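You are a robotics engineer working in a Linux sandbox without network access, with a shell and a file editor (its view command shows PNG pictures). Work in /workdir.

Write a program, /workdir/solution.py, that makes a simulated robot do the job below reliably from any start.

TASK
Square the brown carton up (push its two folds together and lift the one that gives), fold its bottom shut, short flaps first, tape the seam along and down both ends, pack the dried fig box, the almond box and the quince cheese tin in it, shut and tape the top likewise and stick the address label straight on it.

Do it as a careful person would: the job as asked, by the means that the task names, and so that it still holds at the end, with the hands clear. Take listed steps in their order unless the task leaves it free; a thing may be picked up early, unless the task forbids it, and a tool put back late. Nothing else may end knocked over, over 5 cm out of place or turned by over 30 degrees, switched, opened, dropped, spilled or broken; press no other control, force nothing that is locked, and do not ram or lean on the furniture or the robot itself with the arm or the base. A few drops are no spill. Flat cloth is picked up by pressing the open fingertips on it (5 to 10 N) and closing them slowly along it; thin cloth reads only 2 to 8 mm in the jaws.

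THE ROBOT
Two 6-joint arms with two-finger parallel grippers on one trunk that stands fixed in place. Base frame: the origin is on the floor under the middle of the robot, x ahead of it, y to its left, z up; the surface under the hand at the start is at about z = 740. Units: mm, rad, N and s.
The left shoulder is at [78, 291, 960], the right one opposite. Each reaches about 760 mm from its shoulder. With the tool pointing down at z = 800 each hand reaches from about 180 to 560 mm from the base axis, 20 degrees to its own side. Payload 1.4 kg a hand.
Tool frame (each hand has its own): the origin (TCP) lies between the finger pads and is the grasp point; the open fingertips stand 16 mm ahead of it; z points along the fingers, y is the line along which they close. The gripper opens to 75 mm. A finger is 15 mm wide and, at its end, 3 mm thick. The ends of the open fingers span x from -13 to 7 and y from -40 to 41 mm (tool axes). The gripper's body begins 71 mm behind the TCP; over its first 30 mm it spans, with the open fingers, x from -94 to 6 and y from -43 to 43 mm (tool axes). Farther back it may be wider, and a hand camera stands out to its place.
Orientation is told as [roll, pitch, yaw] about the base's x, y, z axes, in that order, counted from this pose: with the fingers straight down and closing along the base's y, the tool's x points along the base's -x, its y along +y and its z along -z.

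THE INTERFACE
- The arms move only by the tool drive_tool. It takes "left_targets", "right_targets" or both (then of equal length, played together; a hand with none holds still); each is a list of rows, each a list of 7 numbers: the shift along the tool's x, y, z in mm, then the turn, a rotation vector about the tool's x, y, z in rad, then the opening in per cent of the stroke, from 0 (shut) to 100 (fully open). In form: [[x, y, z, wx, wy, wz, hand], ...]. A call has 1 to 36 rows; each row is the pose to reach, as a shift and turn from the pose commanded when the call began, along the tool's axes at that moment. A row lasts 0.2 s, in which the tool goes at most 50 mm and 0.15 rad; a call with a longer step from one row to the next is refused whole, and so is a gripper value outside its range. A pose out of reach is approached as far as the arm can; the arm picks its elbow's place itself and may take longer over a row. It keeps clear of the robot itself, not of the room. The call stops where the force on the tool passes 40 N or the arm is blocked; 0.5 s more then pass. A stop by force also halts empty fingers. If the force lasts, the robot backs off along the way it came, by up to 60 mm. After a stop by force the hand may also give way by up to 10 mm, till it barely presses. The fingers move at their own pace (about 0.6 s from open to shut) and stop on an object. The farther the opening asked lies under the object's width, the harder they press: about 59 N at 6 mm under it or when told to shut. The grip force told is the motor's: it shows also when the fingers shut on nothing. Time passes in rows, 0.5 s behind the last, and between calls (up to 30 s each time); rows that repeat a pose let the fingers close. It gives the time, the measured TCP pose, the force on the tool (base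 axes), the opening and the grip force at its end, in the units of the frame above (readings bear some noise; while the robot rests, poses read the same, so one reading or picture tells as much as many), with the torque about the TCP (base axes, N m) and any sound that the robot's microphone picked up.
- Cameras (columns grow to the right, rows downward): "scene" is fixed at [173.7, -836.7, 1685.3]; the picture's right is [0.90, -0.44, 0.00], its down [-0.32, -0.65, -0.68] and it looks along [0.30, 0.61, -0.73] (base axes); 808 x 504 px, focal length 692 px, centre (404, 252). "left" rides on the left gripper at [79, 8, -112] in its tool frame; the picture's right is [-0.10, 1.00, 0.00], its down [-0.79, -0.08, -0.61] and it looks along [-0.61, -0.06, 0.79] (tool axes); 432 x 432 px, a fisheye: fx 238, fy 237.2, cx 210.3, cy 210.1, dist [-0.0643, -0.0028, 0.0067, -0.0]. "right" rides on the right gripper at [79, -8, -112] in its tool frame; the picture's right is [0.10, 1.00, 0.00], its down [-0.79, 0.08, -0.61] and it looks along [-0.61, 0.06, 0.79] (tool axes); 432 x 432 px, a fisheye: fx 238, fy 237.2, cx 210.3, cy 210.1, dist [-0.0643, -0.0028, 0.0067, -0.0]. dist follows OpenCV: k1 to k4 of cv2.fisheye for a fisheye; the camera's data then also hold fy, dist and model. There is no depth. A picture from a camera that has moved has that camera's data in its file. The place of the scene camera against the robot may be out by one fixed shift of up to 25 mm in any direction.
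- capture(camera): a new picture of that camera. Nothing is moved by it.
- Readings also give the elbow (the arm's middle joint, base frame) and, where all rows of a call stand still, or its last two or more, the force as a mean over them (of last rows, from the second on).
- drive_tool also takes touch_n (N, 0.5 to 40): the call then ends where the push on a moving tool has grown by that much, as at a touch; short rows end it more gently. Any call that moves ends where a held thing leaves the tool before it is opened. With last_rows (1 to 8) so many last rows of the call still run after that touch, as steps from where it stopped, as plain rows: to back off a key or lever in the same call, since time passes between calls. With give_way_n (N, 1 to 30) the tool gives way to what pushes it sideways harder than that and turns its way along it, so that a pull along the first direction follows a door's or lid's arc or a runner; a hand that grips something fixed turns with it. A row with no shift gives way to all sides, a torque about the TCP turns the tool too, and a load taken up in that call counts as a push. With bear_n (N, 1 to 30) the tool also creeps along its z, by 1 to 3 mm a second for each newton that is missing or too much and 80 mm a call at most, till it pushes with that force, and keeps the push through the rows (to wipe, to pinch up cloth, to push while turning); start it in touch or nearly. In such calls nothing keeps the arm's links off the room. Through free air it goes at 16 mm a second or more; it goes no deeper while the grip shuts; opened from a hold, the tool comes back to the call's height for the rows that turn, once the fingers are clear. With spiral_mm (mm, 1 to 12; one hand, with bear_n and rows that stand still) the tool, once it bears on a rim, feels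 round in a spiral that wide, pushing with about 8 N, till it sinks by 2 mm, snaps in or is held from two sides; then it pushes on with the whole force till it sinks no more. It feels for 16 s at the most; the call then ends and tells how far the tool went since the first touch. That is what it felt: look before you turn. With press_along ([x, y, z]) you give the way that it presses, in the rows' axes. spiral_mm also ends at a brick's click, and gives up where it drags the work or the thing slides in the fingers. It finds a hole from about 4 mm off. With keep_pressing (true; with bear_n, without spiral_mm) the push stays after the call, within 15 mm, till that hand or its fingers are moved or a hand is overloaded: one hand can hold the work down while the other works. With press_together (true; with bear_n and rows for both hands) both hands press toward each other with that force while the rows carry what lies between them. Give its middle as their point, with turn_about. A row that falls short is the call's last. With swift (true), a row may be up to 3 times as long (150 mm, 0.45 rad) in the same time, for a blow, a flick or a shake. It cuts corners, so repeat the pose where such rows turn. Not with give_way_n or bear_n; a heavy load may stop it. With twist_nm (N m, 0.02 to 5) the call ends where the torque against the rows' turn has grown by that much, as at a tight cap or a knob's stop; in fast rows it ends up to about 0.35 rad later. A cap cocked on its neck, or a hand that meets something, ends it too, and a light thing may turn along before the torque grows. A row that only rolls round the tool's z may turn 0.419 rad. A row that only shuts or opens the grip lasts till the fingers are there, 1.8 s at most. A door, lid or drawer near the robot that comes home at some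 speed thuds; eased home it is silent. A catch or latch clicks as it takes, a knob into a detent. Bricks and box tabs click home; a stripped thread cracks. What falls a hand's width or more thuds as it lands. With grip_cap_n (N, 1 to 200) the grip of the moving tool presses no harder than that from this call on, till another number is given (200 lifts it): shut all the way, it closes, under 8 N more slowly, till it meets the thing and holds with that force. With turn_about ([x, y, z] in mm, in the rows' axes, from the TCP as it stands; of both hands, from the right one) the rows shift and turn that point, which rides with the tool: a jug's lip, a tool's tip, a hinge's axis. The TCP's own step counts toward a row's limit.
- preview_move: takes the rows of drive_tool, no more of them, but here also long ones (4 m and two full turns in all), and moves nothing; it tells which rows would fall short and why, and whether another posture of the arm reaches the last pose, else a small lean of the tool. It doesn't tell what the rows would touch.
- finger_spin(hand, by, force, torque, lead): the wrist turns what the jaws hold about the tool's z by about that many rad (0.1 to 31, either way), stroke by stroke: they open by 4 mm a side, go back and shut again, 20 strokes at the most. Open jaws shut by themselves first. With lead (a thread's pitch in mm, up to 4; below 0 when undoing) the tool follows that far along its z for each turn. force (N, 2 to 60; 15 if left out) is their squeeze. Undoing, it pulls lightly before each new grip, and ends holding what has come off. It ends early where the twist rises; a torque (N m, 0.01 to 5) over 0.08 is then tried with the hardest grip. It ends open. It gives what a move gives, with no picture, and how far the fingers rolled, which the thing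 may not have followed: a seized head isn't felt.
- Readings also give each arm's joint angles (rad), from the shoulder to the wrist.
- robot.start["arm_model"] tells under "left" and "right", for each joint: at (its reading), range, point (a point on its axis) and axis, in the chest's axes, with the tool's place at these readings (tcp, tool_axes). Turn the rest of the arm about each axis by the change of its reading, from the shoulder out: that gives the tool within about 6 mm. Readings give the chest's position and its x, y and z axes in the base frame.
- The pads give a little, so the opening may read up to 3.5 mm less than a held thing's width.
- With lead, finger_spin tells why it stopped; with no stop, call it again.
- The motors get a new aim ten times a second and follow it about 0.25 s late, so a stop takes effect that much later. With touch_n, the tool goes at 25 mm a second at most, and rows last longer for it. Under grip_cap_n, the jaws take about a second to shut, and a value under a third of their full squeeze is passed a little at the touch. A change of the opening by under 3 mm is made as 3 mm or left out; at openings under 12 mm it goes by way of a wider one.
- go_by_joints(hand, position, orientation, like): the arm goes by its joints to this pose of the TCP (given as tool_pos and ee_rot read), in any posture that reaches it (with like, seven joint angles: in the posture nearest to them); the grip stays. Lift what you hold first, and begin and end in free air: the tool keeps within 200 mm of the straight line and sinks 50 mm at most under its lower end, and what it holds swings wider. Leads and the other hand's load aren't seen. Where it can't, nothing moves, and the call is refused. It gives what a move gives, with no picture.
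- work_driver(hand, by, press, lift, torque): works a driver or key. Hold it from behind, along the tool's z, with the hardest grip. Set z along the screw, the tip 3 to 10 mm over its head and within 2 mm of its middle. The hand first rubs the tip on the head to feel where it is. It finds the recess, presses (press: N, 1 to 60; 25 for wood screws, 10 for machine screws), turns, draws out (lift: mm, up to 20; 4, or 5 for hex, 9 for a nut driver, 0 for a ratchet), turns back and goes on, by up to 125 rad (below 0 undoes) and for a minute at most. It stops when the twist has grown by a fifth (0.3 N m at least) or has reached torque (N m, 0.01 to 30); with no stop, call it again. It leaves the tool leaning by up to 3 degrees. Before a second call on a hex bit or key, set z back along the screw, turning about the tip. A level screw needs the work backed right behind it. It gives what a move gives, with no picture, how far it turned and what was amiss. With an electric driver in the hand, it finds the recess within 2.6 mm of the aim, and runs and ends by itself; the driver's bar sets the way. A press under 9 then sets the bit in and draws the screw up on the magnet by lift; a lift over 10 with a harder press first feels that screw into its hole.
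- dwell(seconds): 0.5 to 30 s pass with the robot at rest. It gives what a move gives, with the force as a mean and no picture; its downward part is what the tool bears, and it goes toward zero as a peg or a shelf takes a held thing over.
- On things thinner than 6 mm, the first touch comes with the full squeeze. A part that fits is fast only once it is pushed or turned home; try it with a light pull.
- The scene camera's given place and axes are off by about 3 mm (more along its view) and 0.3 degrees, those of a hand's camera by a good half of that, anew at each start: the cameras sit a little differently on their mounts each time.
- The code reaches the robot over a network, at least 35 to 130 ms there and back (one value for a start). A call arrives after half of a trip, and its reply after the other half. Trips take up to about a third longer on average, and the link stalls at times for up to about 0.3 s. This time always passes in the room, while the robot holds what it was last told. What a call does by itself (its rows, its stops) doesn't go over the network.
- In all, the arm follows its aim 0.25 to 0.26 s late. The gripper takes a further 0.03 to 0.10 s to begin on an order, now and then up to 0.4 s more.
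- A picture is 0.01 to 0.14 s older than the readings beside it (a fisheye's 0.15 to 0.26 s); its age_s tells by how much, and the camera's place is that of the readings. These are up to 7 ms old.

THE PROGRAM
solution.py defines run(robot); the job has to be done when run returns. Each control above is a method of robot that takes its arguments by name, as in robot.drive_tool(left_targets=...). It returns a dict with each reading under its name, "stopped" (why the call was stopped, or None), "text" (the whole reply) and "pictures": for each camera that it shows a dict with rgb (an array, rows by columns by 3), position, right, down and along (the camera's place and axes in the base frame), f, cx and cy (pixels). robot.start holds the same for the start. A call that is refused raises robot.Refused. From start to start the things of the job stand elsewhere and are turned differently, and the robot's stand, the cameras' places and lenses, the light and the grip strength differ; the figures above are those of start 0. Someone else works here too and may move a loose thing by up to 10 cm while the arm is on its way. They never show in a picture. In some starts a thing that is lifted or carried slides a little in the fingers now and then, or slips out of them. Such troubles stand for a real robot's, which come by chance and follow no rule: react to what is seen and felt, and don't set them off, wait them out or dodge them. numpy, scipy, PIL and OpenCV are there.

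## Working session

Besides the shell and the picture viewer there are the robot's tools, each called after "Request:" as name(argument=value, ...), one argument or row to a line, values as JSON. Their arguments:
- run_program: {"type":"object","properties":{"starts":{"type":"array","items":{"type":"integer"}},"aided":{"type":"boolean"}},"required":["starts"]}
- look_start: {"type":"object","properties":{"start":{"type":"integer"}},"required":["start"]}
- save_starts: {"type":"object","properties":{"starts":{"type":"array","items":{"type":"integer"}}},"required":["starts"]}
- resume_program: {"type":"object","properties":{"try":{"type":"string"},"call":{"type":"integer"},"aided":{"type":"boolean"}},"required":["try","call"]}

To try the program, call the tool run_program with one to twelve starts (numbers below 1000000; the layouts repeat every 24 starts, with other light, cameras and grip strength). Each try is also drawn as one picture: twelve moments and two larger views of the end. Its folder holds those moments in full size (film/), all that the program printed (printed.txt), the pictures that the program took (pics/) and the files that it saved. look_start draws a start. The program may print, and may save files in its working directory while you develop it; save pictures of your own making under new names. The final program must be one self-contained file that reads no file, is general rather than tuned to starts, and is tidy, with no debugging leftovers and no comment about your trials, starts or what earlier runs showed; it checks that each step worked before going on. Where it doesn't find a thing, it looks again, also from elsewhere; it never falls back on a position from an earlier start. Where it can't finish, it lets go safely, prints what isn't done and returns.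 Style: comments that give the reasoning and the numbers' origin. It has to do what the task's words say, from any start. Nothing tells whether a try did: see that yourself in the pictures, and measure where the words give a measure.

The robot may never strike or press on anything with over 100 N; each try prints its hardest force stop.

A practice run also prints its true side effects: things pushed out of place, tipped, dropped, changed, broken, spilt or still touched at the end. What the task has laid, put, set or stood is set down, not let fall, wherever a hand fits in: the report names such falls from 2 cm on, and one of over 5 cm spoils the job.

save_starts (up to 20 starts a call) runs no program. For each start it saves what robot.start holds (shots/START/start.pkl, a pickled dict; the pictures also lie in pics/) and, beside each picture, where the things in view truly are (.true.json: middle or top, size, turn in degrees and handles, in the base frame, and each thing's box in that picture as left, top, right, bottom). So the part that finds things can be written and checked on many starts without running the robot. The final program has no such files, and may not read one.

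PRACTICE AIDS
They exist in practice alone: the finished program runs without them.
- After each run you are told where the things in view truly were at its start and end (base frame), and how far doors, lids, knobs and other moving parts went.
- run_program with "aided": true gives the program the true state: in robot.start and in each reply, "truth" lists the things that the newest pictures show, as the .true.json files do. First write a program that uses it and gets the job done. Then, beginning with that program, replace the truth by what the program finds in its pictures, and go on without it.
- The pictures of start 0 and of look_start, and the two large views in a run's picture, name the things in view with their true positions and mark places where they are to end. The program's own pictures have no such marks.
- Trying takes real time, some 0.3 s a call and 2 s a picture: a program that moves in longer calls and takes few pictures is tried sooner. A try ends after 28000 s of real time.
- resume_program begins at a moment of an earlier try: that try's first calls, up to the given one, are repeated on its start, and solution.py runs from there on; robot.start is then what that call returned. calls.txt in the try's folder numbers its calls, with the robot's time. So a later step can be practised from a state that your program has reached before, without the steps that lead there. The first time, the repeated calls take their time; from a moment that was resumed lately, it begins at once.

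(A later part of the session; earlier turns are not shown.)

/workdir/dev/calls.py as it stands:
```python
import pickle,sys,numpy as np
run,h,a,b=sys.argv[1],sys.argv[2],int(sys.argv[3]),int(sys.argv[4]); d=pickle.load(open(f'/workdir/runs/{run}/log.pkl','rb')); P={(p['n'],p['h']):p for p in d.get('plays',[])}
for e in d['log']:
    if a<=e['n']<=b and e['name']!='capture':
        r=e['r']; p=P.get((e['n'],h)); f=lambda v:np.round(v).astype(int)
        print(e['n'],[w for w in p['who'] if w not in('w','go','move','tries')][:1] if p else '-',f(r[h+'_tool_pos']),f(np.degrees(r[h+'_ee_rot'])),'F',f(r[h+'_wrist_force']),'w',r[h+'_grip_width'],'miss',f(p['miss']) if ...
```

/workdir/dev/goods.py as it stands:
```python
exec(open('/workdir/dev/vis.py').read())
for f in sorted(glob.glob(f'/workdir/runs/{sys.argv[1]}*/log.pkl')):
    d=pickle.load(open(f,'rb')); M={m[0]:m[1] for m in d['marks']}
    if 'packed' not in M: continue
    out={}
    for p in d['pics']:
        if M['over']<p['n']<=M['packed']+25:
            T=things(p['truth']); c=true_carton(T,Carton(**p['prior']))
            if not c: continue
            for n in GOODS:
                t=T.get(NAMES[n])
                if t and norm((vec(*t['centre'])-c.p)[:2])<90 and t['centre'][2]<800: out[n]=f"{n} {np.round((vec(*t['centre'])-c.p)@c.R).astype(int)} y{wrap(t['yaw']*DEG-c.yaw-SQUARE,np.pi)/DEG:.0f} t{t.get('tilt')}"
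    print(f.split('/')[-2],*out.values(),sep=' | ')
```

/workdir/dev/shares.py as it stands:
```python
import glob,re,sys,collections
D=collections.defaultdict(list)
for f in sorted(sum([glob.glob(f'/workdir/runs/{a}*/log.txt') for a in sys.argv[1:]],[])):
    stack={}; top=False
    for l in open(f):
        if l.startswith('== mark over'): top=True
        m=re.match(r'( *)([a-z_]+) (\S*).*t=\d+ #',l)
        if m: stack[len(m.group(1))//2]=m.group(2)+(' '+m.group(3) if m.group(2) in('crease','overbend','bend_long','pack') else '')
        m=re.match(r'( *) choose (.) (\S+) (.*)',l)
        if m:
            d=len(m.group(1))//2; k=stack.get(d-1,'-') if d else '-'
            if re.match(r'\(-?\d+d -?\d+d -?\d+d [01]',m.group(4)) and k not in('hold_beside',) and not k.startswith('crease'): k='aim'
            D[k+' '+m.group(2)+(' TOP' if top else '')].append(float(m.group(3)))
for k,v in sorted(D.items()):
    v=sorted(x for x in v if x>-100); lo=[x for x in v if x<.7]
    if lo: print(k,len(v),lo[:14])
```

```bash
cd /workdir; dev/S 081; grep -h in_carton runs/081*/printed.txt | cut -c1-80; python3 dev/goods.py 081; python3 dev/shares.py 081
```

```text
25 over t=728 calls 336 cpu 43 tapes 0  
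    crease left#195: left flap does not fold 
    shift_open#226: carton does not go to its place 
    crease left#247: left flap does not fold 
    crease left#264: left flap does not fold 
    crease left#281: left flap does not fold 
    crease left#298: left flap does not fold 
    STOPPED: THE LEFT FLAP DOES NOT FOLD. 
    NOT DONE: FOLD ITS BOTTOM SHUT; TAPE THE BOTTOM; TURN THE CARTON OVER;
26 x t=2367 calls 1047 cpu 100 tapes 2  [ 1.3, -30.5, 0.3] , -0.4  
    put#83: row 8 (left hand): held thing left tool 
    take fig#94: fig keeps being moved 
    drag#199: right hand out of reach, approached as far a 
    drag#188: row 4 (row 4: joint 4 at its end (1 is at should 
    drag#249: carton does not stay square 
    take tin#655: tin is not in right hand 
    take tin#665: tin keeps being moved 
    bend_long#788: row 32 (left hand): arm was blocked 
    bend_long#808: row 23 (left hand): arm was blocked
27 x t=1768 calls 788 cpu 80 tapes 2  [ 7.2, -30.1, 0.4] , 0.0  
    take tin#65: tin keeps being moved
28 fig t=853 calls 371 cpu 43 tapes 1  
    tear_off#285: row 7 (right hand): arm was blocked 
    hold_shut#298: long flaps do not go down 
    hold_shut#311: long flaps do not go down 
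    hold_shut#324: long flaps do not go down 
    hold_shut#337: long flaps do not go down 
    STOPPED: THE LONG FLAPS DO NOT GO DOWN. 
    NOT DONE: TAPE THE BOTTOM; TURN THE CARTON OVER; PACK THE FIG BOX; PAC
30 x t=1764 calls 759 cpu 77 tapes 2  [ 8.5, -30.1, 0.4] , 0.2 
34 x t=1746 calls 761 cpu 78 tapes 2  [ 3.7, -32.3, 0.4] , -0.3 
35 x t=1816 calls 793 cpu 79 tapes 2  [ -2.5, -27.5, 0.4] , -0.1  
    shift_open#394: carton keeps being moved 
    take tin#486: tin is not in right hand 
    take tin#496: tin keeps being moved
36 x t=1764 calls 796 cpu 78 tapes 2  [ -0.7, -31.5, 0.4] , 0.1  
    take fig#92: fig is not in left hand 
    take fig#102: fig keeps being moved
37 x t=1851 calls 808 cpu 83 tapes 2  [ 2.9, -32.2, 0.3] , -0.3  
    shift_open#432: carton keeps being moved
45 x t=1842 calls 802 cpu 82 tapes 2  [ 0.3, -32.2, 0.3] , 0.4  
    crease left#550: carton keeps being moved
46 x t=1763 calls 763 cpu 76 tapes 2  [ -0.3, -29.7, 0.3] , -0.6 
47 x t=1744 calls 774 cpu 77 tapes 2  [ 6.5, -30.9, 0.3] , -0.8  
    take tin#65: tin keeps being moved 
    shift_open#402: carton keeps being moved
081_start26 | fig [ 47 -12 -32] y-0 t0 | almond [-16 -51 -34] y1 t0 | tin [-16  28 -29] y-3 t10
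081_start27 | fig [ 46 -11 -33] y-1 t0 | almond [-16 -50 -34] y0 t0 | tin [-16  24 -29] y10 t7
081_start30 | fig [ 44 -12 -33] y1 t0 | almond [-18 -50 -33] y-2 t0 | tin [-14  26 -29] y30 t8
081_start34 | fig [ 41 -18 -33] y-0 t0 | almond [-16 -51 -34] y-1 t0 | tin [-16  23 -30] y17 t7
081_start35 | fig [ 44 -14 -33] y2 t0 | almond [-16 -52 -34] y1 t0 | tin [-18  23 -30] y1 t7
081_start36 | fig [ 44 -15 -32] y0 t0 | almond [-17 -51 -33] y1 t0 | tin [-17  23 -29] y28 t8
081_start37 | fig [ 45 -16 -33] y1 t0 | almond [-17 -53 -34] y0 t0 | tin [-17  21 -30] y-10 t7
081_start45 | fig [ 47  -9 -33] y1 t0 | almond [-18 -55 -34] y-2 t0 | tin [-14  19 -30] y7 t7
081_start46 | fig [ 45 -18 -33] y-0 t3 | almond [-16 -53 -33] y2 t0 | tin [-13  19 -29] y14 t6
081_start47 | fig [ 42 -14 -33] y1 t0 | almond [-20 -54 -33] y0 t0 | tin [-16  24 -28] y43 t8
bend_long far l 11 [0.41, 0.53, 0.62, 0.63]
bend_long far r TOP 4 [-3.57, -3.55, -3.52, -3.48]
drag l 11 [0.2, 0.23, 0.24]
hold_beside l 10 [0.51, 0.52, 0.56, 0.61, 0.63, 0.63, 0.63, 0.67]
hold_beside l TOP 10 [0.48, 0.55, 0.67]
lay_label l TOP 10 [0.57, 0.67, 0.68, 0.68, 0.69]
set_aside l 49 [-3.9, -2.29, -0.21]
shift_open r 9 [0.37, 0.38, 0.38, 0.38, 0.58, 0.62, 0.69]
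square r 14 [0.68]
stand_up r 1 [0.13]
tumble l 100 [0.01, 0.1, 0.33, 0.42, 0.42, 0.42, 0.42, 0.42, 0.45, 0.45, 0.67]
```

```bash
cd /workdir && ls runs/081_start25; grep -c . runs/081_start30/printed.txt; head -c 1500 runs/081_start30/printed.txt; cat dev/L; dev/L 081_start30 'pack' 150 | head -30
```

```text
calls.txt
film
film.png
log.pkl
log.txt
pics
printed.txt
solution.py
0
#!/bin/bash
# L run [from-pattern] : compact log
f=/workdir/runs/$1/log.txt
awk -v p="${2:-survey}" '$0~p{s=1} s' $f | grep -vE '^ *choose . (1.00|-125|-333)|^shift_open' | sed -E 's/ tilt 90//; s/ +/ /g; s/ LOW.*//; s/\[ /[/g' | cut -c1-${3:-150}
pack fig ([425 20] -14d) t=913 #392
 shift_open ([425 20] -14d) 20 t=913 #392
 [#396 l] c=[461 -19 797] yaw -1.5 skew 92 UP n1 l-0 f0 r-0 m121 s0.84 | err [1 -3 -1] [-0.1 -0.3 0.1] sk-0 -0 -0 -1 -0
 [#406 l] c=[428 22 796] yaw -13.7 skew 92 UP n0 l-0 f1 r-1 m259 s0.77 | err [0 -2 -2] [-0.4 0. -0.1] sk0 -0 -0 -0 -1
 set_aside fig .. t=944 #406
 take left fig ([9 0 18] R) t=944 #406
 [#409] fig@[385 406]19 err [-3.3 0.4 -0.9] 0.4
 [#416 l] c=[430 22 797] yaw -13.8 skew 92 UP n1 l-0 f1 r-0 m101 s0.80 | err [1 -2 0] [0. -0.1 -0.2] sk-0 -0 -0 0 -0
in_carton fig 177
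 [#432 l] c=[430 22 796] yaw -14.5 skew 92 UP n0 l-1 f1 r-1 m253 s0.76 | err [0 -2 -1] [-0.4 0.1 0. ] sk-0 -0 -1 0 -1
== mark fig call 432 t=1000 cpu 51
pack almond ([425 20] -14d) t=1000 #432
 shift_open ([425 20] -14d) 20 t=1000 #432
 set_aside almond .. t=1000 #432
 take left almond ([-26 0 17] R) t=1000 #432
 [#435] almond@[419 287]-79 err [0.1 -3.9 -0.4] 1.0
 [#442 l] c=[433 22 797] yaw -14.8 skew 92 UP n0 l-1 f1 r-1 m103 s0.84 | err [3 -2 0] [-0. -0.2 -0.3] sk-0 -0 -1 1 -1
in_carton almond 161
 [#458 l] c=[428 23 796] yaw -14.2 skew 92 UP n0 l-1 f1 r-1 m250 s0.74 | err [0 -1 -1] [-0.3 -0. -0.1] sk-0 -0 -1 1 -1
== mark almond call 458 t=1054 cpu 54
pack tin ([461 -110] 4d) t=1054 #458
 shift_open ([461 -110] 4d) 20 t=1054 #458
 [#462 l] c=[429 22 796] yaw -14.0 skew 92 UP n1 l-1 f0 r-1 m116 s0.84 | err [0 -3 -2] [-0.1 -0.2 0.1] sk-0 0 -1 -0 -1
 [#472 l] c=[466 -112 798] yaw 4.8 skew 92 UP n1 l-1 f0 r-3 m199 s0.80 | err [1 -3 1] [-0.5 -0.6 0.2] sk-0 0 -1 -0 -3
 set_aside tin .. t=1087 #472
 take right tin ([-4 0 22] R) t=1087 #472
 [#476] tin@[364 -456]32 err [3.7 -0.3 -0.3] -0.0
 [#484 r] c=[470 -112 797] yaw 5.1 skew 92 UP n2 l-1 f1 r-3 m110 s0.85 | err [6 -2 -1] [0. -0.1 0.4] sk-0 1 -1 0 -3
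 choose r 0.94 (-15d -30d 0d 1)
in_carton tin 1
```

View /workdir/runs/081_start25/film.png

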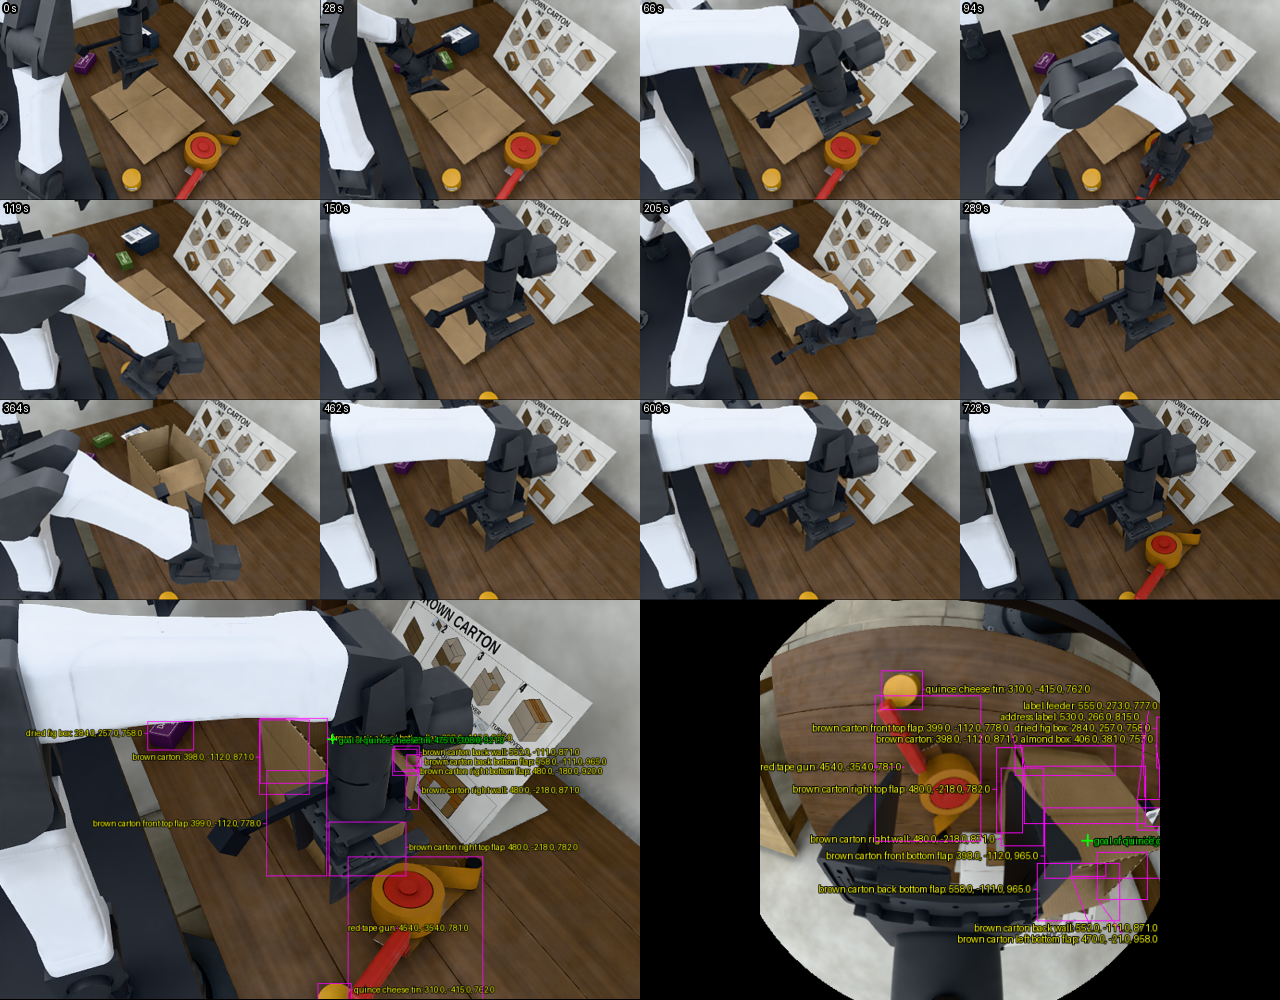

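```bash
cd /workdir && cat src/h_flaps.py src/i_tape.py
```

```text
# ---------------------------------------------------------------- folding the flaps

TIP_END = vec(-2, 0, 16)      # middle of the shut fingertips' end face


def spring_back(angle):
    """Where a flap comes to rest after it was bent this far (measured from 50 to 155 degrees)."""
    return max(0.62 * (angle - 10 * DEG), 0)


def flap_hold(c, wall, side, angle=0.0, lean=52 * DEG, off=40, radius=55):
    """A grip on an open flap, 20 mm deep, from a hand that leans along it: upright, it would be out of reach."""
    _, along, out, _ = c.wall(wall)
    edge = c.R[:, 2] * np.cos(angle) - out * np.sin(angle)
    return to(c.on_flap(wall, angle, radius, -BOARD / 2) + along * side * off,
              axes(-edge * np.cos(lean) - along * side * np.sin(lean), along * side))


def grip_flap(rig, hand, way):
    rig.move(hand, way, speed=10)
    rig.move(hand, to(gap=0), hold=4)
    rig.arm[hand].width = BOARD
    rig.check_grip(hand, 'flap')


def leave_flap(rig, hand):
    rig.arm[hand].empty()
    rig.move(hand, to(gap=20), hold=2)
    rig.move(hand, backed(rig.arm[hand].aim, 60), speed=14, hold=1)


@persistent
def shift_open(rig, place, within=12):
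    """Moves the standing carton by one of its long flaps, unless it is within so many mm of the place."""
    def ways(wall, side, lean):
        c, (xy, yaw) = rig.carton, place
        path = [flap_hold(c.moved(c.p[:2] + (xy - c.p[:2]) * t, c.yaw + wrap(yaw - c.yaw) * t), wall, side,
                          c.flaps[UP, wall], lean) for t in np.linspace(0, 1, 5)]
        return [backed(path[0], 60, 45), *path, backed(path[-1], 60)]

    if stands_at(rig.carton, place, within):
        return
    options = lambda hand: [(abs(lean - 52) / 100 + abs(rig.carton.flaps[UP, wall]) / 2, wall, SIDE[hand], lean * DEG)
                            for wall, lean in product(('far', 'near'), (40, 52, 64))]
    plans = {h: rig.choose(h, options(h), ways, list(rig.things.values()), 45, other=False) for h in HANDS}
    hand = max(HANDS, key=lambda h: plans[h][0])
    how = plans[hand][1]
    rig.rest(OTHER[hand])
    rig.arm[hand].spot = NOTHING
    rig.come(hand, ways(*how)[0])
    confirm(rig, hand)
    path = ways(*how)[1:-1]
    grip_flap(rig, hand, path[0])
    # Lifted by 5 mm the wall hardly rubs, and the carton keeps its shape; the soft wrist's lag is then made up for.
    rig.move(hand, *[to(p + 5 * Z, R) for p, R, *_ in path], speed=12, turn=0.08, hold=1)
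    rig.carton = rig.carton.moved(*place)
    rig.move(hand, to(path[-1][0] - rig.miss(hand) * (1, 1, 0)), speed=6, hold=1)
    leave_flap(rig, hand)
    if not stands_at(look(rig, hand), place, 20):
        raise Retry('the carton does not go to its place')


def crease(rig, hand, wall):
    """Folds a flap inward with the fingertips on its edge.

    A push on its face would slide the empty carton away. Pressing down on the edge folds it with a force that the
    table takes, and adds the friction for the 1.2 N inward that get it started.
    """
    long = wall in ('near', 'far')

    def way(angle, lean, pitch, camera, off, lift=0.0, down=0.0, inward=0.0):
        _, along, out, _ = rig.carton.wall(wall)
        lean = min(lean + angle / 5, max(lean, 20 * DEG))
        R = rot(out * pitch) @ axes(-Z * np.cos(lean) - out * np.sin(lean), camera * out)
        return tip_at(rig.carton.on_flap(wall, angle, FLAP) + along * off + lift * Z, R, TIP_END, 0, -down * Z - inward * out)

    # The tips' end face holds best on the edge when the hand leans outward a little.
    first = rig.carton.flaps[UP, wall]
    options = [(abs(lean - 14) / 120 + abs(pitch) / 150 + abs(off) / 1500, lean * DEG, pitch * DEG, camera, off)
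               for lean, pitch, camera, off in product(range(-26, 27, 5), range(-24, 25, 6), (1, -1),
                                                       (0, -35, 35, -70, 70) if long else (0, -25, 25))]
    # Forces measured on a long flap; a short one needs 0.8 of them.
    down = lambda a: (1.0 if long else 0.8) * np.interp(a / DEG, [0, 35, 60, 90], [9, 9, 7.5, 4.5])
    inward = lambda a: np.interp(a / DEG, [0, 15, 60, 90], [0, 1.2, 0.5, 0])
    rest = spring_back(SQUARE)
    plan = lambda *o: ([way(first, *o, lift=12), way(rest, *o, lift=22)]
                       + [way(a, *o, down=down(a)) for a in np.linspace(first, SQUARE, 4)])
    giving = [(UP, w) for w in WALLS if w == wall or rig.carton.flaps[UP, w] > 30 * DEG]
    rig.rest(OTHER[hand])
    rig.arm[hand].spot = TIP_END
    how = rig.choose(hand, options, plan, rig.room(giving), 0)[1]
    rig.come(hand, way(first, *how, lift=12))
    first = confirm(rig, hand).flaps[UP, wall]
    rig.touched.add(wall)
    rig.move(hand, way(first, *how, lift=8), way(first, *how, lift=4), speed=5, hold=1)
    rig.settle(hand)
    rig.move(hand, way(first, *how, lift=0))
    arc = np.linspace(first, SQUARE, max(int((SQUARE - first) / (7 * DEG)), 6) + 2)
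    for part in np.split(arc, (1, 3, 5, 7)):
        rig.move(hand, *[way(a, *how, down=down(a), inward=inward(a)) for a in part], speed=6, hold=1)
        # Too low, the tips have missed the edge; too high, the flap is stuck and they drag the carton along.
        if abs(rig.miss(hand)[2]) > 13 and part[-1] < arc[-1]:
            raise Retry(f'the {wall} flap does not fold')
    rig.move(hand, way(80 * DEG, *how, down=2), way((SQUARE + rest) / 2, *how, lift=3), way(rest, *how, lift=8),
             way(rest, *how, lift=22), speed=10, hold=1)
    rig.carton = rig.carton.bent(wall, rest)
    look(rig, hand)


def overbend(rig, hand, wall):
    """Bends a creased short flap on to 150 degrees, so that it comes to rest level and the long ones pass over it.

    One finger pushes it down while the other stands outside the wall; shutting them then leaves the carton in place.
    """
    def way(height, inside, gap, lean, off, tilt, down=0.0):
        """lean is along the wall; the tilt toward the hand's own side gains reach up high."""
        middle, along, out, _ = rig.carton.wall(wall)
        R = axes(-Z + along * np.tan(lean) - out * np.tan(np.interp(height, [-25, 62], [0, tilt])), -along)
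        return tip_at(middle + Z * (CREASE[wall] + height) + along * off - out * (inside - gap / 2), R, TIP, gap, -down * Z)

    options = [(abs(lean - 4) / 100 + tilt / 80, lean * DEG, off, tilt * DEG)
               for lean, off, tilt in product(range(0, 21, 4), range(-40, -9, 5), (0, 5, 10, 15))]
    plan = lambda *o: [way(62, 38, 52, *o), way(15, 38, 52, *o, 5), way(-35, 38, 52, *o, 3)]
    rig.rest(OTHER[hand])
    rig.arm[hand].spot = TIP
    how = rig.choose(hand, options, plan, rig.room([(UP, wall), wall]), 52, room=10)[1]
    rig.come(hand, way(62, 38, 52, *how))
    # The push sets in where the finger meets the flap.
    meets = 38 / np.tan(np.clip(confirm(rig, hand).flaps[UP, wall], 35 * DEG, SQUARE))
    rig.touched.add(wall)
    rig.move(hand, way(meets + 5, 38, 52, *how), way(meets - 12, 38, 52, *how, 5), way(-15, 38, 52, *how, 5.5),
             way(-35, 38, 42, *how, 3), speed=7, hold=1)
    rig.move(hand, *[way(-35, gap - 2, gap, *how, 2) for gap in np.linspace(42, 20, 5)[1:]], hold=3)
    rig.wait(20)              # held for so long, the crease springs back by some 10 degrees less
    rig.move(hand, way(-33, 28, 34, *how, 2), way(-20, 34, 44, *how, 1), way(25, 34, 44, *how), speed=10, hold=1)
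    rig.carton = rig.carton.bent(wall, SQUARE)
    look(rig, hand)


@persistent
def fold_short(rig, wall, place):
    """Each hand folds the short flap on its own side."""
    shift_open(rig, place, 15)
    if rig.carton.flaps[UP, wall] < 41 * DEG:
        crease(rig, wall, wall)
    if 41 * DEG < rig.carton.flaps[UP, wall] < 82 * DEG:
        overbend(rig, wall, wall)
    if rig.carton.flaps[UP, wall] < 82 * DEG:
        raise Retry(f'the {wall} flap does not stay down')
    rig.carton = rig.carton.bent(wall, min(rig.carton.flaps[UP, wall], 95 * DEG))       # it creeps back to that


def bend_long(rig, wall):
    """Bends a long flap down in a grip at its end. The push downward keeps the light carton from tipping."""
    def way(angle, side, lean, off, last, down=0.0):
        p, R, *_ = flap_hold(rig.carton, wall, side, angle, lean, off, 60)
        return to(p, R, None, -down * Z)

    first = rig.carton.flaps[UP, wall]
    plan = lambda *o: ([backed(way(first, *o), 55), backed(way(spring_back(o[-1]), *o), 60)]
                       + [way(a, *o, 8) for a in np.linspace(first, o[-1], 5)])
    options = lambda hand: [((85 - last) / 40 + abs(lean - 60) / 200, SIDE[hand], lean * DEG, off, last * DEG)
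                            for lean, off, last in product(range(45, 81, 5), (70, 85), range(65, 86, 5))]
    boxes = rig.room([(UP, w) for w in (wall, 'left', 'right')])
    for hand in HANDS:
        rig.arm[hand].spot = NOTHING
    plans = {h: rig.choose(h, options(h), plan, boxes, 10, room=3, other=False) for h in HANDS}
    hand = max(HANDS, key=lambda h: plans[h][0] + plans[h][1][-1])
    how = plans[hand][1]
    rig.rest(OTHER[hand])
    rig.come(hand, backed(way(first, *how), 55, 40))
    first = confirm(rig, hand).flaps[UP, wall]
    rig.touched.add(wall)
    grip_flap(rig, hand, way(first, *how))
    rig.move(hand, *[way(a, *how, 8) for a in np.linspace(first, how[-1], 10)], speed=8, turn=0.06, hold=1)
    rig.wait(15)
    rest = spring_back(how[-1])
    rig.move(hand, *[way(a, *how, down) for a, down in zip(np.linspace(how[-1], rest, 4), (6, 4, 2, 0))], speed=8)
    rig.carton = rig.carton.bent(wall, rest)
    leave_flap(rig, hand)
    look(rig, hand)


@persistent
def fold_long(rig, wall, place):
    """Creases a long flap so that it rests leaning inward. Behind the far one no fingertip reaches its edge."""
    if wall == 'near':
        shift_open(rig, place, 30)
        crease(rig, 'right', wall)
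    else:
        shift_open(rig, place, 8)       # this grip and the taping after it are at the ends of the wrists' ranges
        bend_long(rig, wall)
    if rig.carton.flaps[UP, wall] < (40 if wall == 'near' else 30) * DEG:
        raise Retry(f'the {wall} flap does not stay folded')


def seam(c):
    """Middle of the lid, and as rows the directions along the seam (leftward), across it (to the robot), and up."""
    along = level(c.yaw + np.pi / 2)
    return c.p + Z * LID, np.array([along, np.cross(Z, along), Z])


def hold_shut(rig):
    """The open left hand comes down on both long flaps and stays, leaning away from where the tape begins."""
    spot = vec(6, 0, 16)

    def way(at, lean, twist, height, gap=None, down=0.0, share=0.0):
        """share: 1 is midway between the flaps' edges as they stand, 0 on the seam."""
        c, (middle, (along, across, _)) = rig.carton, seam(rig.carton)
        off = share * FLAP / 2 * (np.sin(c.flaps[UP, 'far']) - np.sin(c.flaps[UP, 'near']))
        R = Rz(twist) @ axes(-Z * np.cos(lean) - along * np.sin(lean), along)
        return tip_at(middle + along * at + across * off + Z * height, R, spot, gap, -down * Z)

    options = [(abs(at - 50) / 200 + abs(lean - 30) / 40 + twist / 60, at, lean * DEG, twist * DEG)
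               for at, lean, twist in product((35, 50, 65, 80), (26, 30, 33, 36), (0, 8, 16, 24))]
    rig.arm['left'].spot = spot
    how = rig.choose('left', options, lambda *o: [way(*o, 70), way(*o, 0, down=14)], list(rig.things.values()), 72, other=False)[1]
    rig.come('left', way(*how, 70, 72, share=1))
    c = confirm(rig, 'left')
    rig.touched.add('lid')
    if min(c.flaps[UP, 'near'], c.flaps[UP, 'far']) < 70 * DEG:
        rig.move('left', way(*how, 62, share=1), way(*how, 46, share=1), speed=8)
        rig.move('left', way(*how, 34, down=6, share=0.5), way(*how, 20, 60, 11), way(*how, 8, 40, 13), speed=4)
    else:
        rig.move('left', way(*how, 25, 40), way(*how, 2), speed=8)
    rig.move('left', way(*how, 0, down=14), speed=4, hold=2)
    if abs(rig.miss('left')[2] + 4) > 9:      # the reading runs 0.3 mm a newton ahead of the tips
        raise Retry('the long flaps do not go down')
    rig.carton = rig.carton.bent('near', SQUARE).bent('far', SQUARE)


# ---------------------------------------------------------------- the tape gun

# The gun's frame, measured in the pictures: origin in the roll's hub, x to its front, z up as it lies on its side.
ROLLER, ROLLER_RADIUS = vec(107, -63.5, 0), 12.5
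HANDLE_Y, HANDLE_WIDTH = -27.5, 22.0
ROLL = joined(ring(55.1, 25, 90), ring(38.6, 25, 90))
GUN_BALLS = np.array([(28 * np.cos(a), 28 * np.sin(a), 0, 30) for a in np.arange(7) * 2 * np.pi / 7]
                     + [(x, HANDLE_Y, 0, 17) for x in (-70, -100, -125, -150, -175)]
                     + [(x, -52, z, 15) for x in (55, 80, 105) for z in (-14, 14)])


def gun_grip(along, lean, camera):
    """The hand's pose in that frame, across the handle; camera is 1 toward the gun's front and -1 toward its rear."""
    return vec(along, HANDLE_Y, -6), axes(vec(np.sin(lean), 0, -np.cos(lean)), camera * X)


# The wrist only rolls far enough for taping with its camera toward the gun's front, and only reaches a gun that
# points away from the robot with the camera toward its rear. So the gun is parked crosswise and taken anew there.
WORK = gun_grip(-80, -12 * DEG, 1)


def carrying_grip(rig, *places):
    """The grip nearest to the gun's weight that reaches it at these places."""
    options = [((-95 - along) / 100 + lean / 150, gun_grip(along, lean * DEG, -1))
               for along, lean in product((-95, -110, -125), (0, 8, 16, 24, 32, 40))] + [(0.2, WORK)]
    plan = lambda grip: [way for place in places for way in down_to(place, grip)]
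    return rig.choose('right', options, plan, rig.room(['gun']), 50, room=5, other=False)[1][0]


@persistent
def park_gun(rig):
    """Lays the gun at the table's right end."""
    put_back(rig, 'right')
    gun, others = rig.things['gun'], rig.room(['gun'])
    grip, options = carrying_grip(rig, gun), []
    for x, y, turn in product(range(360, 561, 25), range(-660, -449, 25), (70, 85, 100)):
        yaw = heading(vec(x, y, 0) - mount('right')) + turn * DEG
        place = gun.at(vec(x, y, KINDS['gun'].height) - Rz(yaw) @ vec(-90, HANDLE_Y, 0), yaw)
        points = outline([place])
        # It leaves the tin room beside the work zone; only its roll has to be on the table.
        options.append((crowding(points, [WORK_ZONE], 130) + crowding(points, others, 30) + overhang(rig, place.p[None], 80), place))
    place, = rig.choose('right', options, lambda t: down_to(t, grip) + down_to(t, WORK), others, 50, room=5, other=False)[1]
    take(rig, 'right', 'gun', grip)
    put(rig, 'right', place)


@persistent
def return_gun(rig):
    put_back(rig, 'right')
    home = rig.homes['gun']
    take(rig, 'right', 'gun', carrying_grip(rig, rig.things['gun'], home))
    put(rig, 'right', home)
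    find(rig, 'right', 'gun')


def fetch_gun(rig, grip):
    """Takes the gun for taping, and anew if it has slid in the hand."""
    arm = rig.arm['right']
    if has_slid(arm, grip):
        put_back(rig, 'right')
    if not arm.holding:
        if rig.choose('right', [(0,)], lambda: down_to(rig.things['gun'], grip), rig.room(['gun']), 50, 5, False)[0] < 0.3:
            park_gun(rig)
        take(rig, 'right', 'gun', grip)


END, TAIL = LONG / 2 + BOARD, 55      # from the middle to the outside of an end wall; the roller's way down it


def roller_at(c, grip, place, tilt, push=NOTHING, turn=NOTHING):
    """The roller's middle at this place (along, across, above) from the lid's middle; tilt leans the handle ahead."""
    middle, S = seam(c)
    front = -Z * np.cos(tilt) - S[0] * np.sin(tilt)
    G = rot(turn) @ np.column_stack([front, np.cross(S[1], front), S[1]])
    return to(middle + place @ S + G @ (grip[0] - ROLLER), G @ grip[1], None, push @ S)


def hold_beside(rig, path):
    """The shut left hand presses on the near long flap, out of the way of the right arm along this path."""
    middle, (along, across, _) = seam(rig.carton)

    def way(at, back, aside, roll, height=0.0, down=0.0):
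        return tip_at(middle + along * at + across * 58 + Z * height, rot(vec(aside, back, 0)) @ Rz(roll) @ DOWN,
                      TIP_END, 0, -down * Z)

    # The tips grip on the lid at leans of up to 32 degrees.
    options = [(np.hypot(back, aside) / 300 + abs(at) / 1000, at, back * DEG, aside * DEG, roll * DEG)
               for at, back, aside, roll in product((-30, -10, 5, 20, 40), range(-28, 1, 7), range(-30, -5, 6), (-150, *range(-45, 61, 15)))
               if np.hypot(back, aside) < 33]
    rig.arm['left'].spot = TIP_END
    how = rig.choose('left', options, lambda *o: [way(*o, 25), way(*o, -2, 12)], [], 0, room=22, other=path)[1]
    rig.come('left', way(*how, 25))
    rig.move('left', way(*how, 0), speed=6)
    rig.move('left', way(*how, -2, 12), hold=1)


def lift_left(rig):
    """The left hand lets go of the lid and waits high up, above the right arm's way."""
    rig.move('left', to(push=NOTHING), to(rig.arm['left'].aim[0] + 35 * Z), speed=10)
    rig.travel('left', HIGH)


class Roller:
    """Drives the gun's roller over the carton, and corrects the soft arm in the directions in which it is free."""

    def __init__(self, rig):
        self.rig, self.arm = rig, rig.arm['right']
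        self.shift, self.turn, self.last = np.zeros(3), np.zeros(3), None

    def ways(self, *stages, wall=False):
        """A stage is (along, above, tilt, push along, push up). Tape only sticks while the roller lies within 5
        degrees of flat on the card, so on the walls it follows the carton's skew."""
        turn = self.turn + Z * (self.rig.carton.skew - SQUARE) * wall
        return [roller_at(self.rig.carton, self.arm.grip, vec(t, 0, z) + self.shift, tilt, vec(ahead, 0, up), turn)
                for t, z, tilt, ahead, up in stages]

    def roll(self, free, *stages, speed=5):
        """Returns where the roller got to."""
        rig, wall, self.last = self.rig, not free[0], stages[-1]
        rig.move('right', *self.ways(*stages, wall=wall), speed=speed, turn=0.06, hold=1)
        rig.check_grip('right', 'gun')
        middle, S = seam(rig.carton)
        place = S @ (rig.point('right', self.arm.spot) - middle)
        self.shift = np.clip(self.shift - 0.8 * (place - vec(stages[-1][0], 0, stages[-1][1])) * free, -12, 12)
        self.turn = np.clip(0.3 * self.turn - 0.7 * (rotvec(rig.at('right')[1] @ self.arm.aim[1].T)), -0.08, 0.08)
        return place


def left_wall(tilt):
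    """The stages that bound the roller's way over the left edge and down the wall."""
    r = ROLLER_RADIUS
    return [(END - 14, r, tilt, 1, -5), (END + r + 5, 0, tilt, 0, 0), (END + r - 8, -TAIL, tilt, -4.5, 0),
            (END + r + 18, -TAIL, tilt, 0, 0)]


def lay_tape(rig, roller):
    """Rolls the tape up the right wall, along the seam and down the left wall."""
    r, roll, on_wall, on_lid, on_edge = ROLLER_RADIUS, roller.roll, (0, 1, 1), (1, 1, 0), (0, 1, 0)
    roll(on_wall, (-END - r - 12, -TAIL, 0, 0, 0), speed=10)
    roll(on_wall, (-END - r - 4, -TAIL, 0, 0, 0))
    # The tape takes hold from 3.5 N on. Under a push the readings put the roller 4 mm and 1 mm a newton too far.
    pressed = (-END - r + 9, -TAIL, 0, 5.5, 0)
    roll(on_wall, (-END - r + 2, -TAIL, 0, 0, 0), pressed, pressed, (-END - r + 9, -30, 0, 5.5, 0.7))
    roll(on_wall, (-END - r + 8, -12, 0, 4.5, 0.7))
    # It creeps over the edge with little push, or it would jump ahead by 12 mm for each newton.
    corner = roll(on_wall, (-END - r + 6, -4, 0, 2, 0.7))[0]
    for k in range(8):
        place = roll(on_edge, (corner + 4 * k, min(3 + 4 * k, r + 2), 0, 1.8, 0.3))
        if place[0] > corner + r + 3:
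            break
    roller.shift[2] = 0
    roll(on_lid, (place[0] + 3, r, 0, 1.3, -2.5))
    for t in (35, 55, 80):
        roll(on_lid, (t - END, r, 0, 1, -6))
    lift_left(rig)            # 55 mm of tape hold the flaps
    # The more the gun is tilted at the left wall, the lower the right arm passes under the left, and the nearer the stand.
    steep, = rig.choose('right', [((85 - tilt) / 40, tilt * DEG) for tilt in range(70, 86, 3)],
                        lambda tilt: roller.ways(*left_wall(tilt), wall=True), list(rig.things.values()), HANDLE_WIDTH, 9, False)[1]
    for t, share, down in ((0, 0.2, 6), (35, 0.45, 6), (65, 0.7, 5.5), (END - 14, 1, 5)):
        roll(on_lid, (t, r, share * steep, 1, -down))
    hold_beside(rig, roller.ways(*left_wall(steep), wall=True))
    height = roll(on_lid, (END - 8, r, steep, 1, -2))[2]
    for k in range(8):
        if roll(on_edge, (END - 2 + 5 * k, height - min(2 * k, 8), steep, 1, -1.5))[2] < height - 12:
            break
    for z, push in ((-8, 0.5), (-22, 1.5), (-30, 4), (-TAIL, 4.5)):
        roll(on_wall, (END + r - 3 - push, z, steep, -push, -0.3))


def tear_off(rig, roller):
    """Takes the gun off, wherever it has got to, so that the tape runs over the blade. 100 mm of free tape tear there."""
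    rig.check_grip('right', 'gun')
    t, z, tilt = roller.last[:3]
    if t > END:
        roller.roll(NOTHING, (END + ROLLER_RADIUS + 12, z, tilt, 0, 0))
        stages = [(END + ROLLER_RADIUS + out, max(up, z + 10), 35 * DEG) for out, up in ((15, -TAIL), (50, -10), (60, 40), (60, 70))]
    else:
        stages = [(t - 25, z + 30, tilt), (max(t - 80, -END - 55), z + 80, tilt / 2)]
    if t > 0:
        lift_left(rig)
    for stage in stages:
        roller.roll(NOTHING, (*stage, 0, 0), speed=12)


def taping_grip(rig):
    """The grip that leaves the arm most room on the roller's way, and its share of the margins.

    At the left wall the arm is nearly straight, and each degree that the gun is turned takes 8 mm of its reach.
    A hand that leans toward the gun's front gains reach there, and loses it at the right wall.
    """
    r, arm = ROLLER_RADIUS, rig.arm['right']
    stages = [(-END - r - 40, -TAIL, 0, 0, 0), (-END - r + 9, -TAIL, 0, 5.5, 0), *left_wall(78 * DEG)[1:]]

    def plan(grip):
        carry(rig, 'right', 'gun', grip)
        return [roller_at(rig.carton, grip, vec(t, 0, z), tilt, vec(ahead, 0, up), Z * turn)
                for t, z, tilt, ahead, up in stages for turn in (0, rig.carton.skew - SQUARE - 2 * DEG)]

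    options = [(abs(lean + 8) / 50, gun_grip(-80, lean * DEG, 1)) for lean in range(-14, 7, 2)]
    rig.arm['right'] = copy(arm)          # a stand-in that takes each grip in turn
    best = rig.choose('right', options, plan, list(rig.things.values()), HANDLE_WIDTH, room=10, other=False)
    rig.arm['right'] = arm
    return best


@persistent
def tape(rig, place):
    if taping_grip(rig)[0] < 0.6:
        put_back(rig, 'right')
        (shift_open if rig.carton.flaps[UP, 'far'] < 70 * DEG else slide)(rig, place, 10)
    grip, = taping_grip(rig)[1]
    fetch_gun(rig, grip)
    rig.travel('right', *Roller(rig).ways((-END - ROLLER_RADIUS - 45, -TAIL, 0, 0, 0)))
    hold_shut(rig)
    rig.come('right', *Roller(rig).ways((-END - ROLLER_RADIUS - 30, -TAIL, 0, 0, 0)))
    measure_grip(rig, 'right')
    if has_slid(rig.arm['right'], grip):
        raise Retry('the gun slides in the hand')
    roller = Roller(rig)
    try:
        lay_tape(rig, roller)
    finally:
        tear_off(rig, roller)


@persistent
def lay_down(rig):
    """The gun is levelled beside the carton before it goes down: the direct way would swing it out to the table's edge."""
    arm, gun = rig.arm['right'], rig.things['gun']
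    if arm.holding:
        rig.travel('right', on_thing(gun.at(vec(400, -400, gun.p[2]), gun.yaw), arm.grip, 190))
        put(rig, 'right', gun)


@persistent
def taped(rig):
    """Whether tape lies on both flaps all along the seam and 35 mm down each end.

    Its log(red / blue) exceeds that of the card beside it by 0.5 to 2, but from one side glare may wash it out.
    """
    if UP not in look(rig, 'right').taped:
        return False
    spots = [(t, 0) for t in range(-90, 91, 10)] + [(end * END, -z) for end in (-1, 1) for z in range(15, 36, 5)]
    covered = np.zeros((2, len(spots)), bool)
    for hand, end in (('right', -1), ('left', 1), ('left', 0)):
        if not covered.all():
            middle, S = seam(rig.carton)
            rig.rest(OTHER[hand])
            picture = view(rig, hand, middle + S[0] * end * 80, vec(end, 1 - abs(end), 0.9) @ S, 260)
            middle, S = seam(refit(picture, rig.carton).carton)
            points = middle + np.array(spots) @ S[::2]
            orange = cv2.GaussianBlur(picture.redness + picture.yellowness, (0, 0), 1.2)
            at = lambda off: orange[picture.pixels(picture.project(points + off * S[1]))]
            facing = np.array([z == 0 or t * end > 0 for t, z in spots]) & picture.shows(points)
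            covered |= [facing & (at(off) > (at(52) + at(-52)) / 2 + 0.25) for off in (-8, 8)]
    return covered.all()


def fold_flaps(rig, place):
    for wall in ('right', 'left'):
        fold_short(rig, wall, place)
    for wall in ('far', 'near'):
        fold_long(rig, wall, place)


def seal(rig, place):
    """Tapes the seam, with a second strip over the first where that has not held all the way."""
    for _ in range(4):
        tape(rig, place)
        lay_down(rig)
        if taped(rig):
            return
    raise GiveUp('the tape does not stick')
```

```bash
cd /workdir && dev/L 081_start25 'fold_short left' 170 | head -50; python3 dev/calls.py 081_start25 left 195 215
```

```text
196 ['crease'] [ 455    8 1029] [ 17 -28 -94] F [ 2 -2  2] w 0.0 miss [-1  1  3] 
197 ['settle'] [ 456    8 1027] [ 17 -28 -94] F [ 2 -2  1] w 0.0 miss [0 0 1] 
198 ['crease'] [ 456    7 1025] [ 17 -28 -94] F [ 4 -3  5] w 0.0 miss [1 0 3] 
199 ['crease'] [ 456    6 1022] [ 16 -28 -95] F [ 3 -2 10] w 0.0 miss [ 0 -1  0] 
200 ['crease'] [ 455  -13 1020] [ 16 -27 -94] F [-7  7  3] w 0.0 miss [0 0 0] 
201 ['crease'] [ 456  -33 1014] [ 16 -28 -94] F [-4  4  5] w 0.0 miss [ 0 -3 -1] 
202 ['crease'] [455 -49 990] [ 14 -27 -94] F [-5  4  2] w 0.0 miss [ -2  -3 -14] 
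203 ['back_off'] [ 422  -49 1047] [ 15 -28 -94] F [-3  3 -3] w 0.0 miss [2 0 7] 
204 - [ 429   48 1038] [-55  -3  15] F [ 2  0 -1] w 0.0 miss  
205 ['travel'] [ 403   86 1036] [-58  39  35] F [ 3 -1  0] w 74.9 miss [ 0  0 -2] 
206 - [ 403   87 1036] [-58  39  35] F [3 0 0] w 74.9 miss  
208 - [376  37 988] [ -6 -32 -30] F [-3  3 -2] w 74.9 miss  
209 - [ 328  -46 1032] [  38   20 -119] F [ 0  1 -1] w 74.9 miss  
210 ['travel'] [ 291  -94 1056] [  27   45 -147] F [ 0  5 -2] w 74.9 miss [-1  0 -1] 
211 - [ 291  -94 1056] [  27   45 -147] F [ 2  5 -2] w 74.9 miss  
213 - [ 338  -86 1053] [  23  -54 -113] F [ 2 -2  2] w 44.8 miss  
214 ['travel'] [ 376  -46 1035] [  5 -56 -87] F [ 1 -1  1] w 44.8 miss [2 1 0] 
215 ['settle'] [ 374  -45 1031] [  3 -56 -85] F [-1  0  0] w 44.8 miss [-1  2 -4] 
```

```bash
cd /workdir && dev/L 081_start28 '^ *tape ' 170 | head -50; python3 dev/calls.py 081_start28 right 250 290
```

```text
tape ([452 -94] 5d) t=635 #265
 take right gun ([-80 -28 -6] R) t=635 #265
 [#270] gun@[421 -588]34 err [-6.6 -6.1 -1.6] -1.1
 hold_shut t=662 #275
 [#278 l] c=[454 -90 871] yaw 3.5 skew 88 UP n47 l93 f39 r94 m118 s0.52 | err [4 -7 0] [-0.3 0.2 -0.6] sk0 0 -1 0 2
 lay_tape . t=676 #284
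 STOP #285 stopped in row 4 (right hand): the arm was blocked; the commanded pose is now the measured one
 tear_off . t=678 #285
 STOP #287 stopped in row 7 (right hand): the arm was blocked; the commanded pose is now the measured one
 !!RETRY stopped in row 7 (right hand): the arm was blocked; the commanded pose is now the measured one
 [#292 l] NO FIT | true c=[471 -89 871] yaw 3.2 skew 88 UP n52 l93 f52 r91
 [#292 l] c=[459 -97 871] yaw 2.8 skew 88 UP n53 l93 f54 r93 m153 s0.68 | err [5 -3 0] [-0.2 0.5 -0.4] sk-0 0 -0 2 2
 hold_shut t=698 #294
 [#298 l] c=[458 -101 871] yaw 2.4 skew 88 UP n53 l92 f54 r94 m129 s0.53 | err [4 -7 0] [0. 0.2 -0.7] sk-0 1 -1 2 2
 !!RETRY the long flaps do not go down
 [#306 l] NO FIT | true c=[471 -91 871] yaw 2.6 skew 88 UP n52 l93 f52 r91
 [#306 l] c=[460 -100 871] yaw 2.2 skew 88 UP n53 l92 f54 r93 m127 s0.59 | err [6 -4 0] [0. 0.4 -0.4] sk-0 0 -1 2 2
 hold_shut t=726 #307
 [#311 l] c=[456 -105 871] yaw 1.6 skew 88 UP n53 l91 f53 r93 m130 s0.57 | err [2 -9 0] [-0.1 0.6 -1.1] sk0 1 -2 1 2
 !!RETRY the long flaps do not go down
 [#319 l] c=[465 -102 871] yaw 1.5 skew 88 UP n90 l90 f90 r90 m97 s0.55 | err [5 -4 0] [0. -0. 0.] sk-0 37 -3 38 -1
 [#319 l] c=[465 -101 871] yaw 1.2 skew 88 UP n53 l92 f54 r93 m147 s0.64 | err [5 -4 0] [-0.1 0.5 -0.3] sk0 0 -1 2 1
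 hold_shut t=754 #320
 [#324 l] c=[464 -103 871] yaw 0.7 skew 88 UP n53 l91 f53 r93 m130 s0.55 | err [5 -5 0] [-0.1 0.4 -0.8] sk0 1 -2 1 2
 !!RETRY the long flaps do not go down
 [#332 l] c=[470 -102 871] yaw 0.5 skew 88 UP n90 l90 f90 r90 m99 s0.55 | err [6 -4 -1] [0. -0.1 0.4] sk-0 37 -3 38 -1
 [#332 l] c=[470 -102 871] yaw -0.2 skew 88 UP n53 l92 f54 r93 m153 s0.67 | err [6 -4 0] [0.1 0.3 -0.3] sk-0 0 -2 2 1
 hold_shut t=781 #333
 [#337 l] c=[470 -104 872] yaw -0.4 skew 89 UP n53 l91 f53 r93 m147 s0.75 | err [5 -6 0] [-0.3 0.6 -0.5] sk0 1 -2 1 1
 !!RETRY the long flaps do not go down
 [#345 l] c=[474 -104 871] yaw 0.4 skew 89 UP n90 l90 f90 r90 m98 s0.57 | err [6 -4 -1] [0.1 -0.1 0.1] sk1 37 -3 38 -1
 [#345 l] c=[474 -104 871] yaw 0.2 skew 88 UP n53 l91 f54 r93 m153 s0.68 | err [6 -4 0] [0. 0.3 -0.1] sk-0 1 -2 2 1
Stopped: the long flaps do not go down.
put right gun@[421 -588]34 t=806 #345
== mark btape call 356 t=831 cpu 42
return_gun t=831 #356
 take right gun ([-95 -28 -6] R) t=831 #356
 [#359] gun@[422 -588]34 err [-5.7 -5.4 -0.6] -0.3
 put right gun@[519 -376]-4 t=840 #362
 [#370] gun@[521 -377]-4 err [-5.8 -5.8 0. ] 0.1
== mark over call 370 t=850 cpu 43
== mark fig call 371 t=853 cpu 43
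Not done: tape the bottom; turn the carton over; pack the fig box; pack the almond box; pack the tin; fold the top shut; tape the top; stick the label on
END t=853 calls 371 cpu 43
250 ['crease'] [ 378  -67 1026] [  6 -17  -1] F [6 3 7] w 0.0 miss [-1  0  2] 
251 ['crease'] [ 378  -66 1024] [  6 -17   0] F [-3 -4  6] w 0.0 miss [-2  0  0] 
252 ['crease'] [ 395  -68 1023] [  5 -19   0] F [-5  0  8] w 0.0 miss [-4 -1  0] 
253 ['crease'] [ 414  -67 1017] [  6 -23   0] F [-3 -1  9] w 0.0 miss [-2  0  1] 
254 ['crease'] [ 434  -66 1003] [  5 -24  -1] F [-4  0  6] w 0.0 miss [ 3  0 -4] 
255 ['crease'] [456 -64 953] [  6 -23   0] F [ 4  4 11] w 0.0 miss [-1  1  2] 
256 ['crease'] [ 438  -64 1022] [  6 -24  -1] F [-5 -3 -3] w 0.0 miss [ 2 -1  0] 
257 - [ 396 -262 1009] [ 38  52 -69] F [ 3 -3  0] w 0.0 miss  
258 ['travel'] [ 378 -275 1017] [ 34  66 -81] F [ 1 -2  0] w 75.0 miss [0 0 0] 
259 - [ 378 -275 1017] [ 34  66 -81] F [ 2 -2  0] w 75.0 miss  
261 - [ 290 -183  925] [31 -3 -2] F [ 6 -1  0] w 75.0 miss  
262 - [ 304 -172  950] [-23  -3  94] F [2 2 2] w 75.0 miss  
263 ['travel'] [ 285  -95 1063] [-26  48 153] F [1 2 2] w 75.0 miss [ 0 -3  1] 
264 - [ 285  -95 1063] [-26  48 153] F [0 3 2] w 75.0 miss  
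266 - [ 410 -262 1004] [-39  -4  51] F [-5 -3 -2] w 50.1 miss  
267 - [ 452 -454  918] [ -6 -22 -58] F [0 1 0] w 50.1 miss  
268 ['travel'] [ 386 -673  844] [   5   -5 -149] F [0 0 0] w 50.1 miss [ 0 -1  3] 
269 ['settle'] [ 387 -674  843] [   6   -5 -149] F [ 1 -1  2] w 50.1 miss [ 1 -2  2] 
271 ['take'] [ 387 -673  767] [   5   -5 -150] F [0 0 2] w 50.1 miss [-1  0 -2] 
272 - [ 387 -673  766] [   5   -5 -150] F [ 1 -2  3] w 21.9 miss  
273 ['take'] [ 390 -672  805] [   5   -5 -150] F [ 2 -1 -5] w 21.9 miss [ 2 -1 -3] 
274 - [ 542 -435  972] [ 54 -43 -81] F [ 3 -2 -6] w 21.9 miss  
275 ['travel'] [ 467 -276 1086] [ 169  -77 -162] F [ 4 -1 -6] w 21.9 miss [0 0 0] 
276 - [ 467 -276 1086] [ 169  -77 -162] F [ 3 -1 -6] w 21.9 miss  
277 - [ 467 -276 1086] [ 169  -77 -162] F [ 2  1 -6] w 21.9 miss  
279 - [ 467 -276 1086] [ 169  -77 -162] F [ 3  0 -5] w 21.9 miss  
280 - [ 467 -276 1086] [ 169  -77 -162] F [ 2 -2 -5] w 21.9 miss  
281 - [ 466 -276 1086] [ 169  -77 -162] F [ 2  0 -5] w 21.9 miss  
282 ['travel'] [ 469 -269 1086] [ 167  -78 -162] F [ 0  0 -7] w 21.9 miss [-4 -1 -3] 
283 ['settle'] [ 468 -268 1090] [ 170  -77 -164] F [-1  0 -5] w 21.9 miss [ 0 -1  1] 
285 - [ 466 -250 1060] [ 152  -83 -148] F [-1  0 -2] w 21.9 miss  
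286 ['roll'] [ 463 -276 1151] [ 172  -72 -168] F [ 0  1 -9] w 21.9 miss [16  1 30] 
287 - [ 476 -281 1165] [ 151  -82 -148] F [-1  0 -2] w 21.9 miss  
288 - [ 476 -281 1164] [ 151  -82 -148] F [-1  0 -2] w 21.9 miss  
289 - [ 476 -282 1164] [ 151  -82 -147] F [ 0  0 -2] w 21.9 miss  
290 - [ 476 -282 1163] [ 151  -82 -147] F [ 0  1 -3] w 21.9 miss  
```

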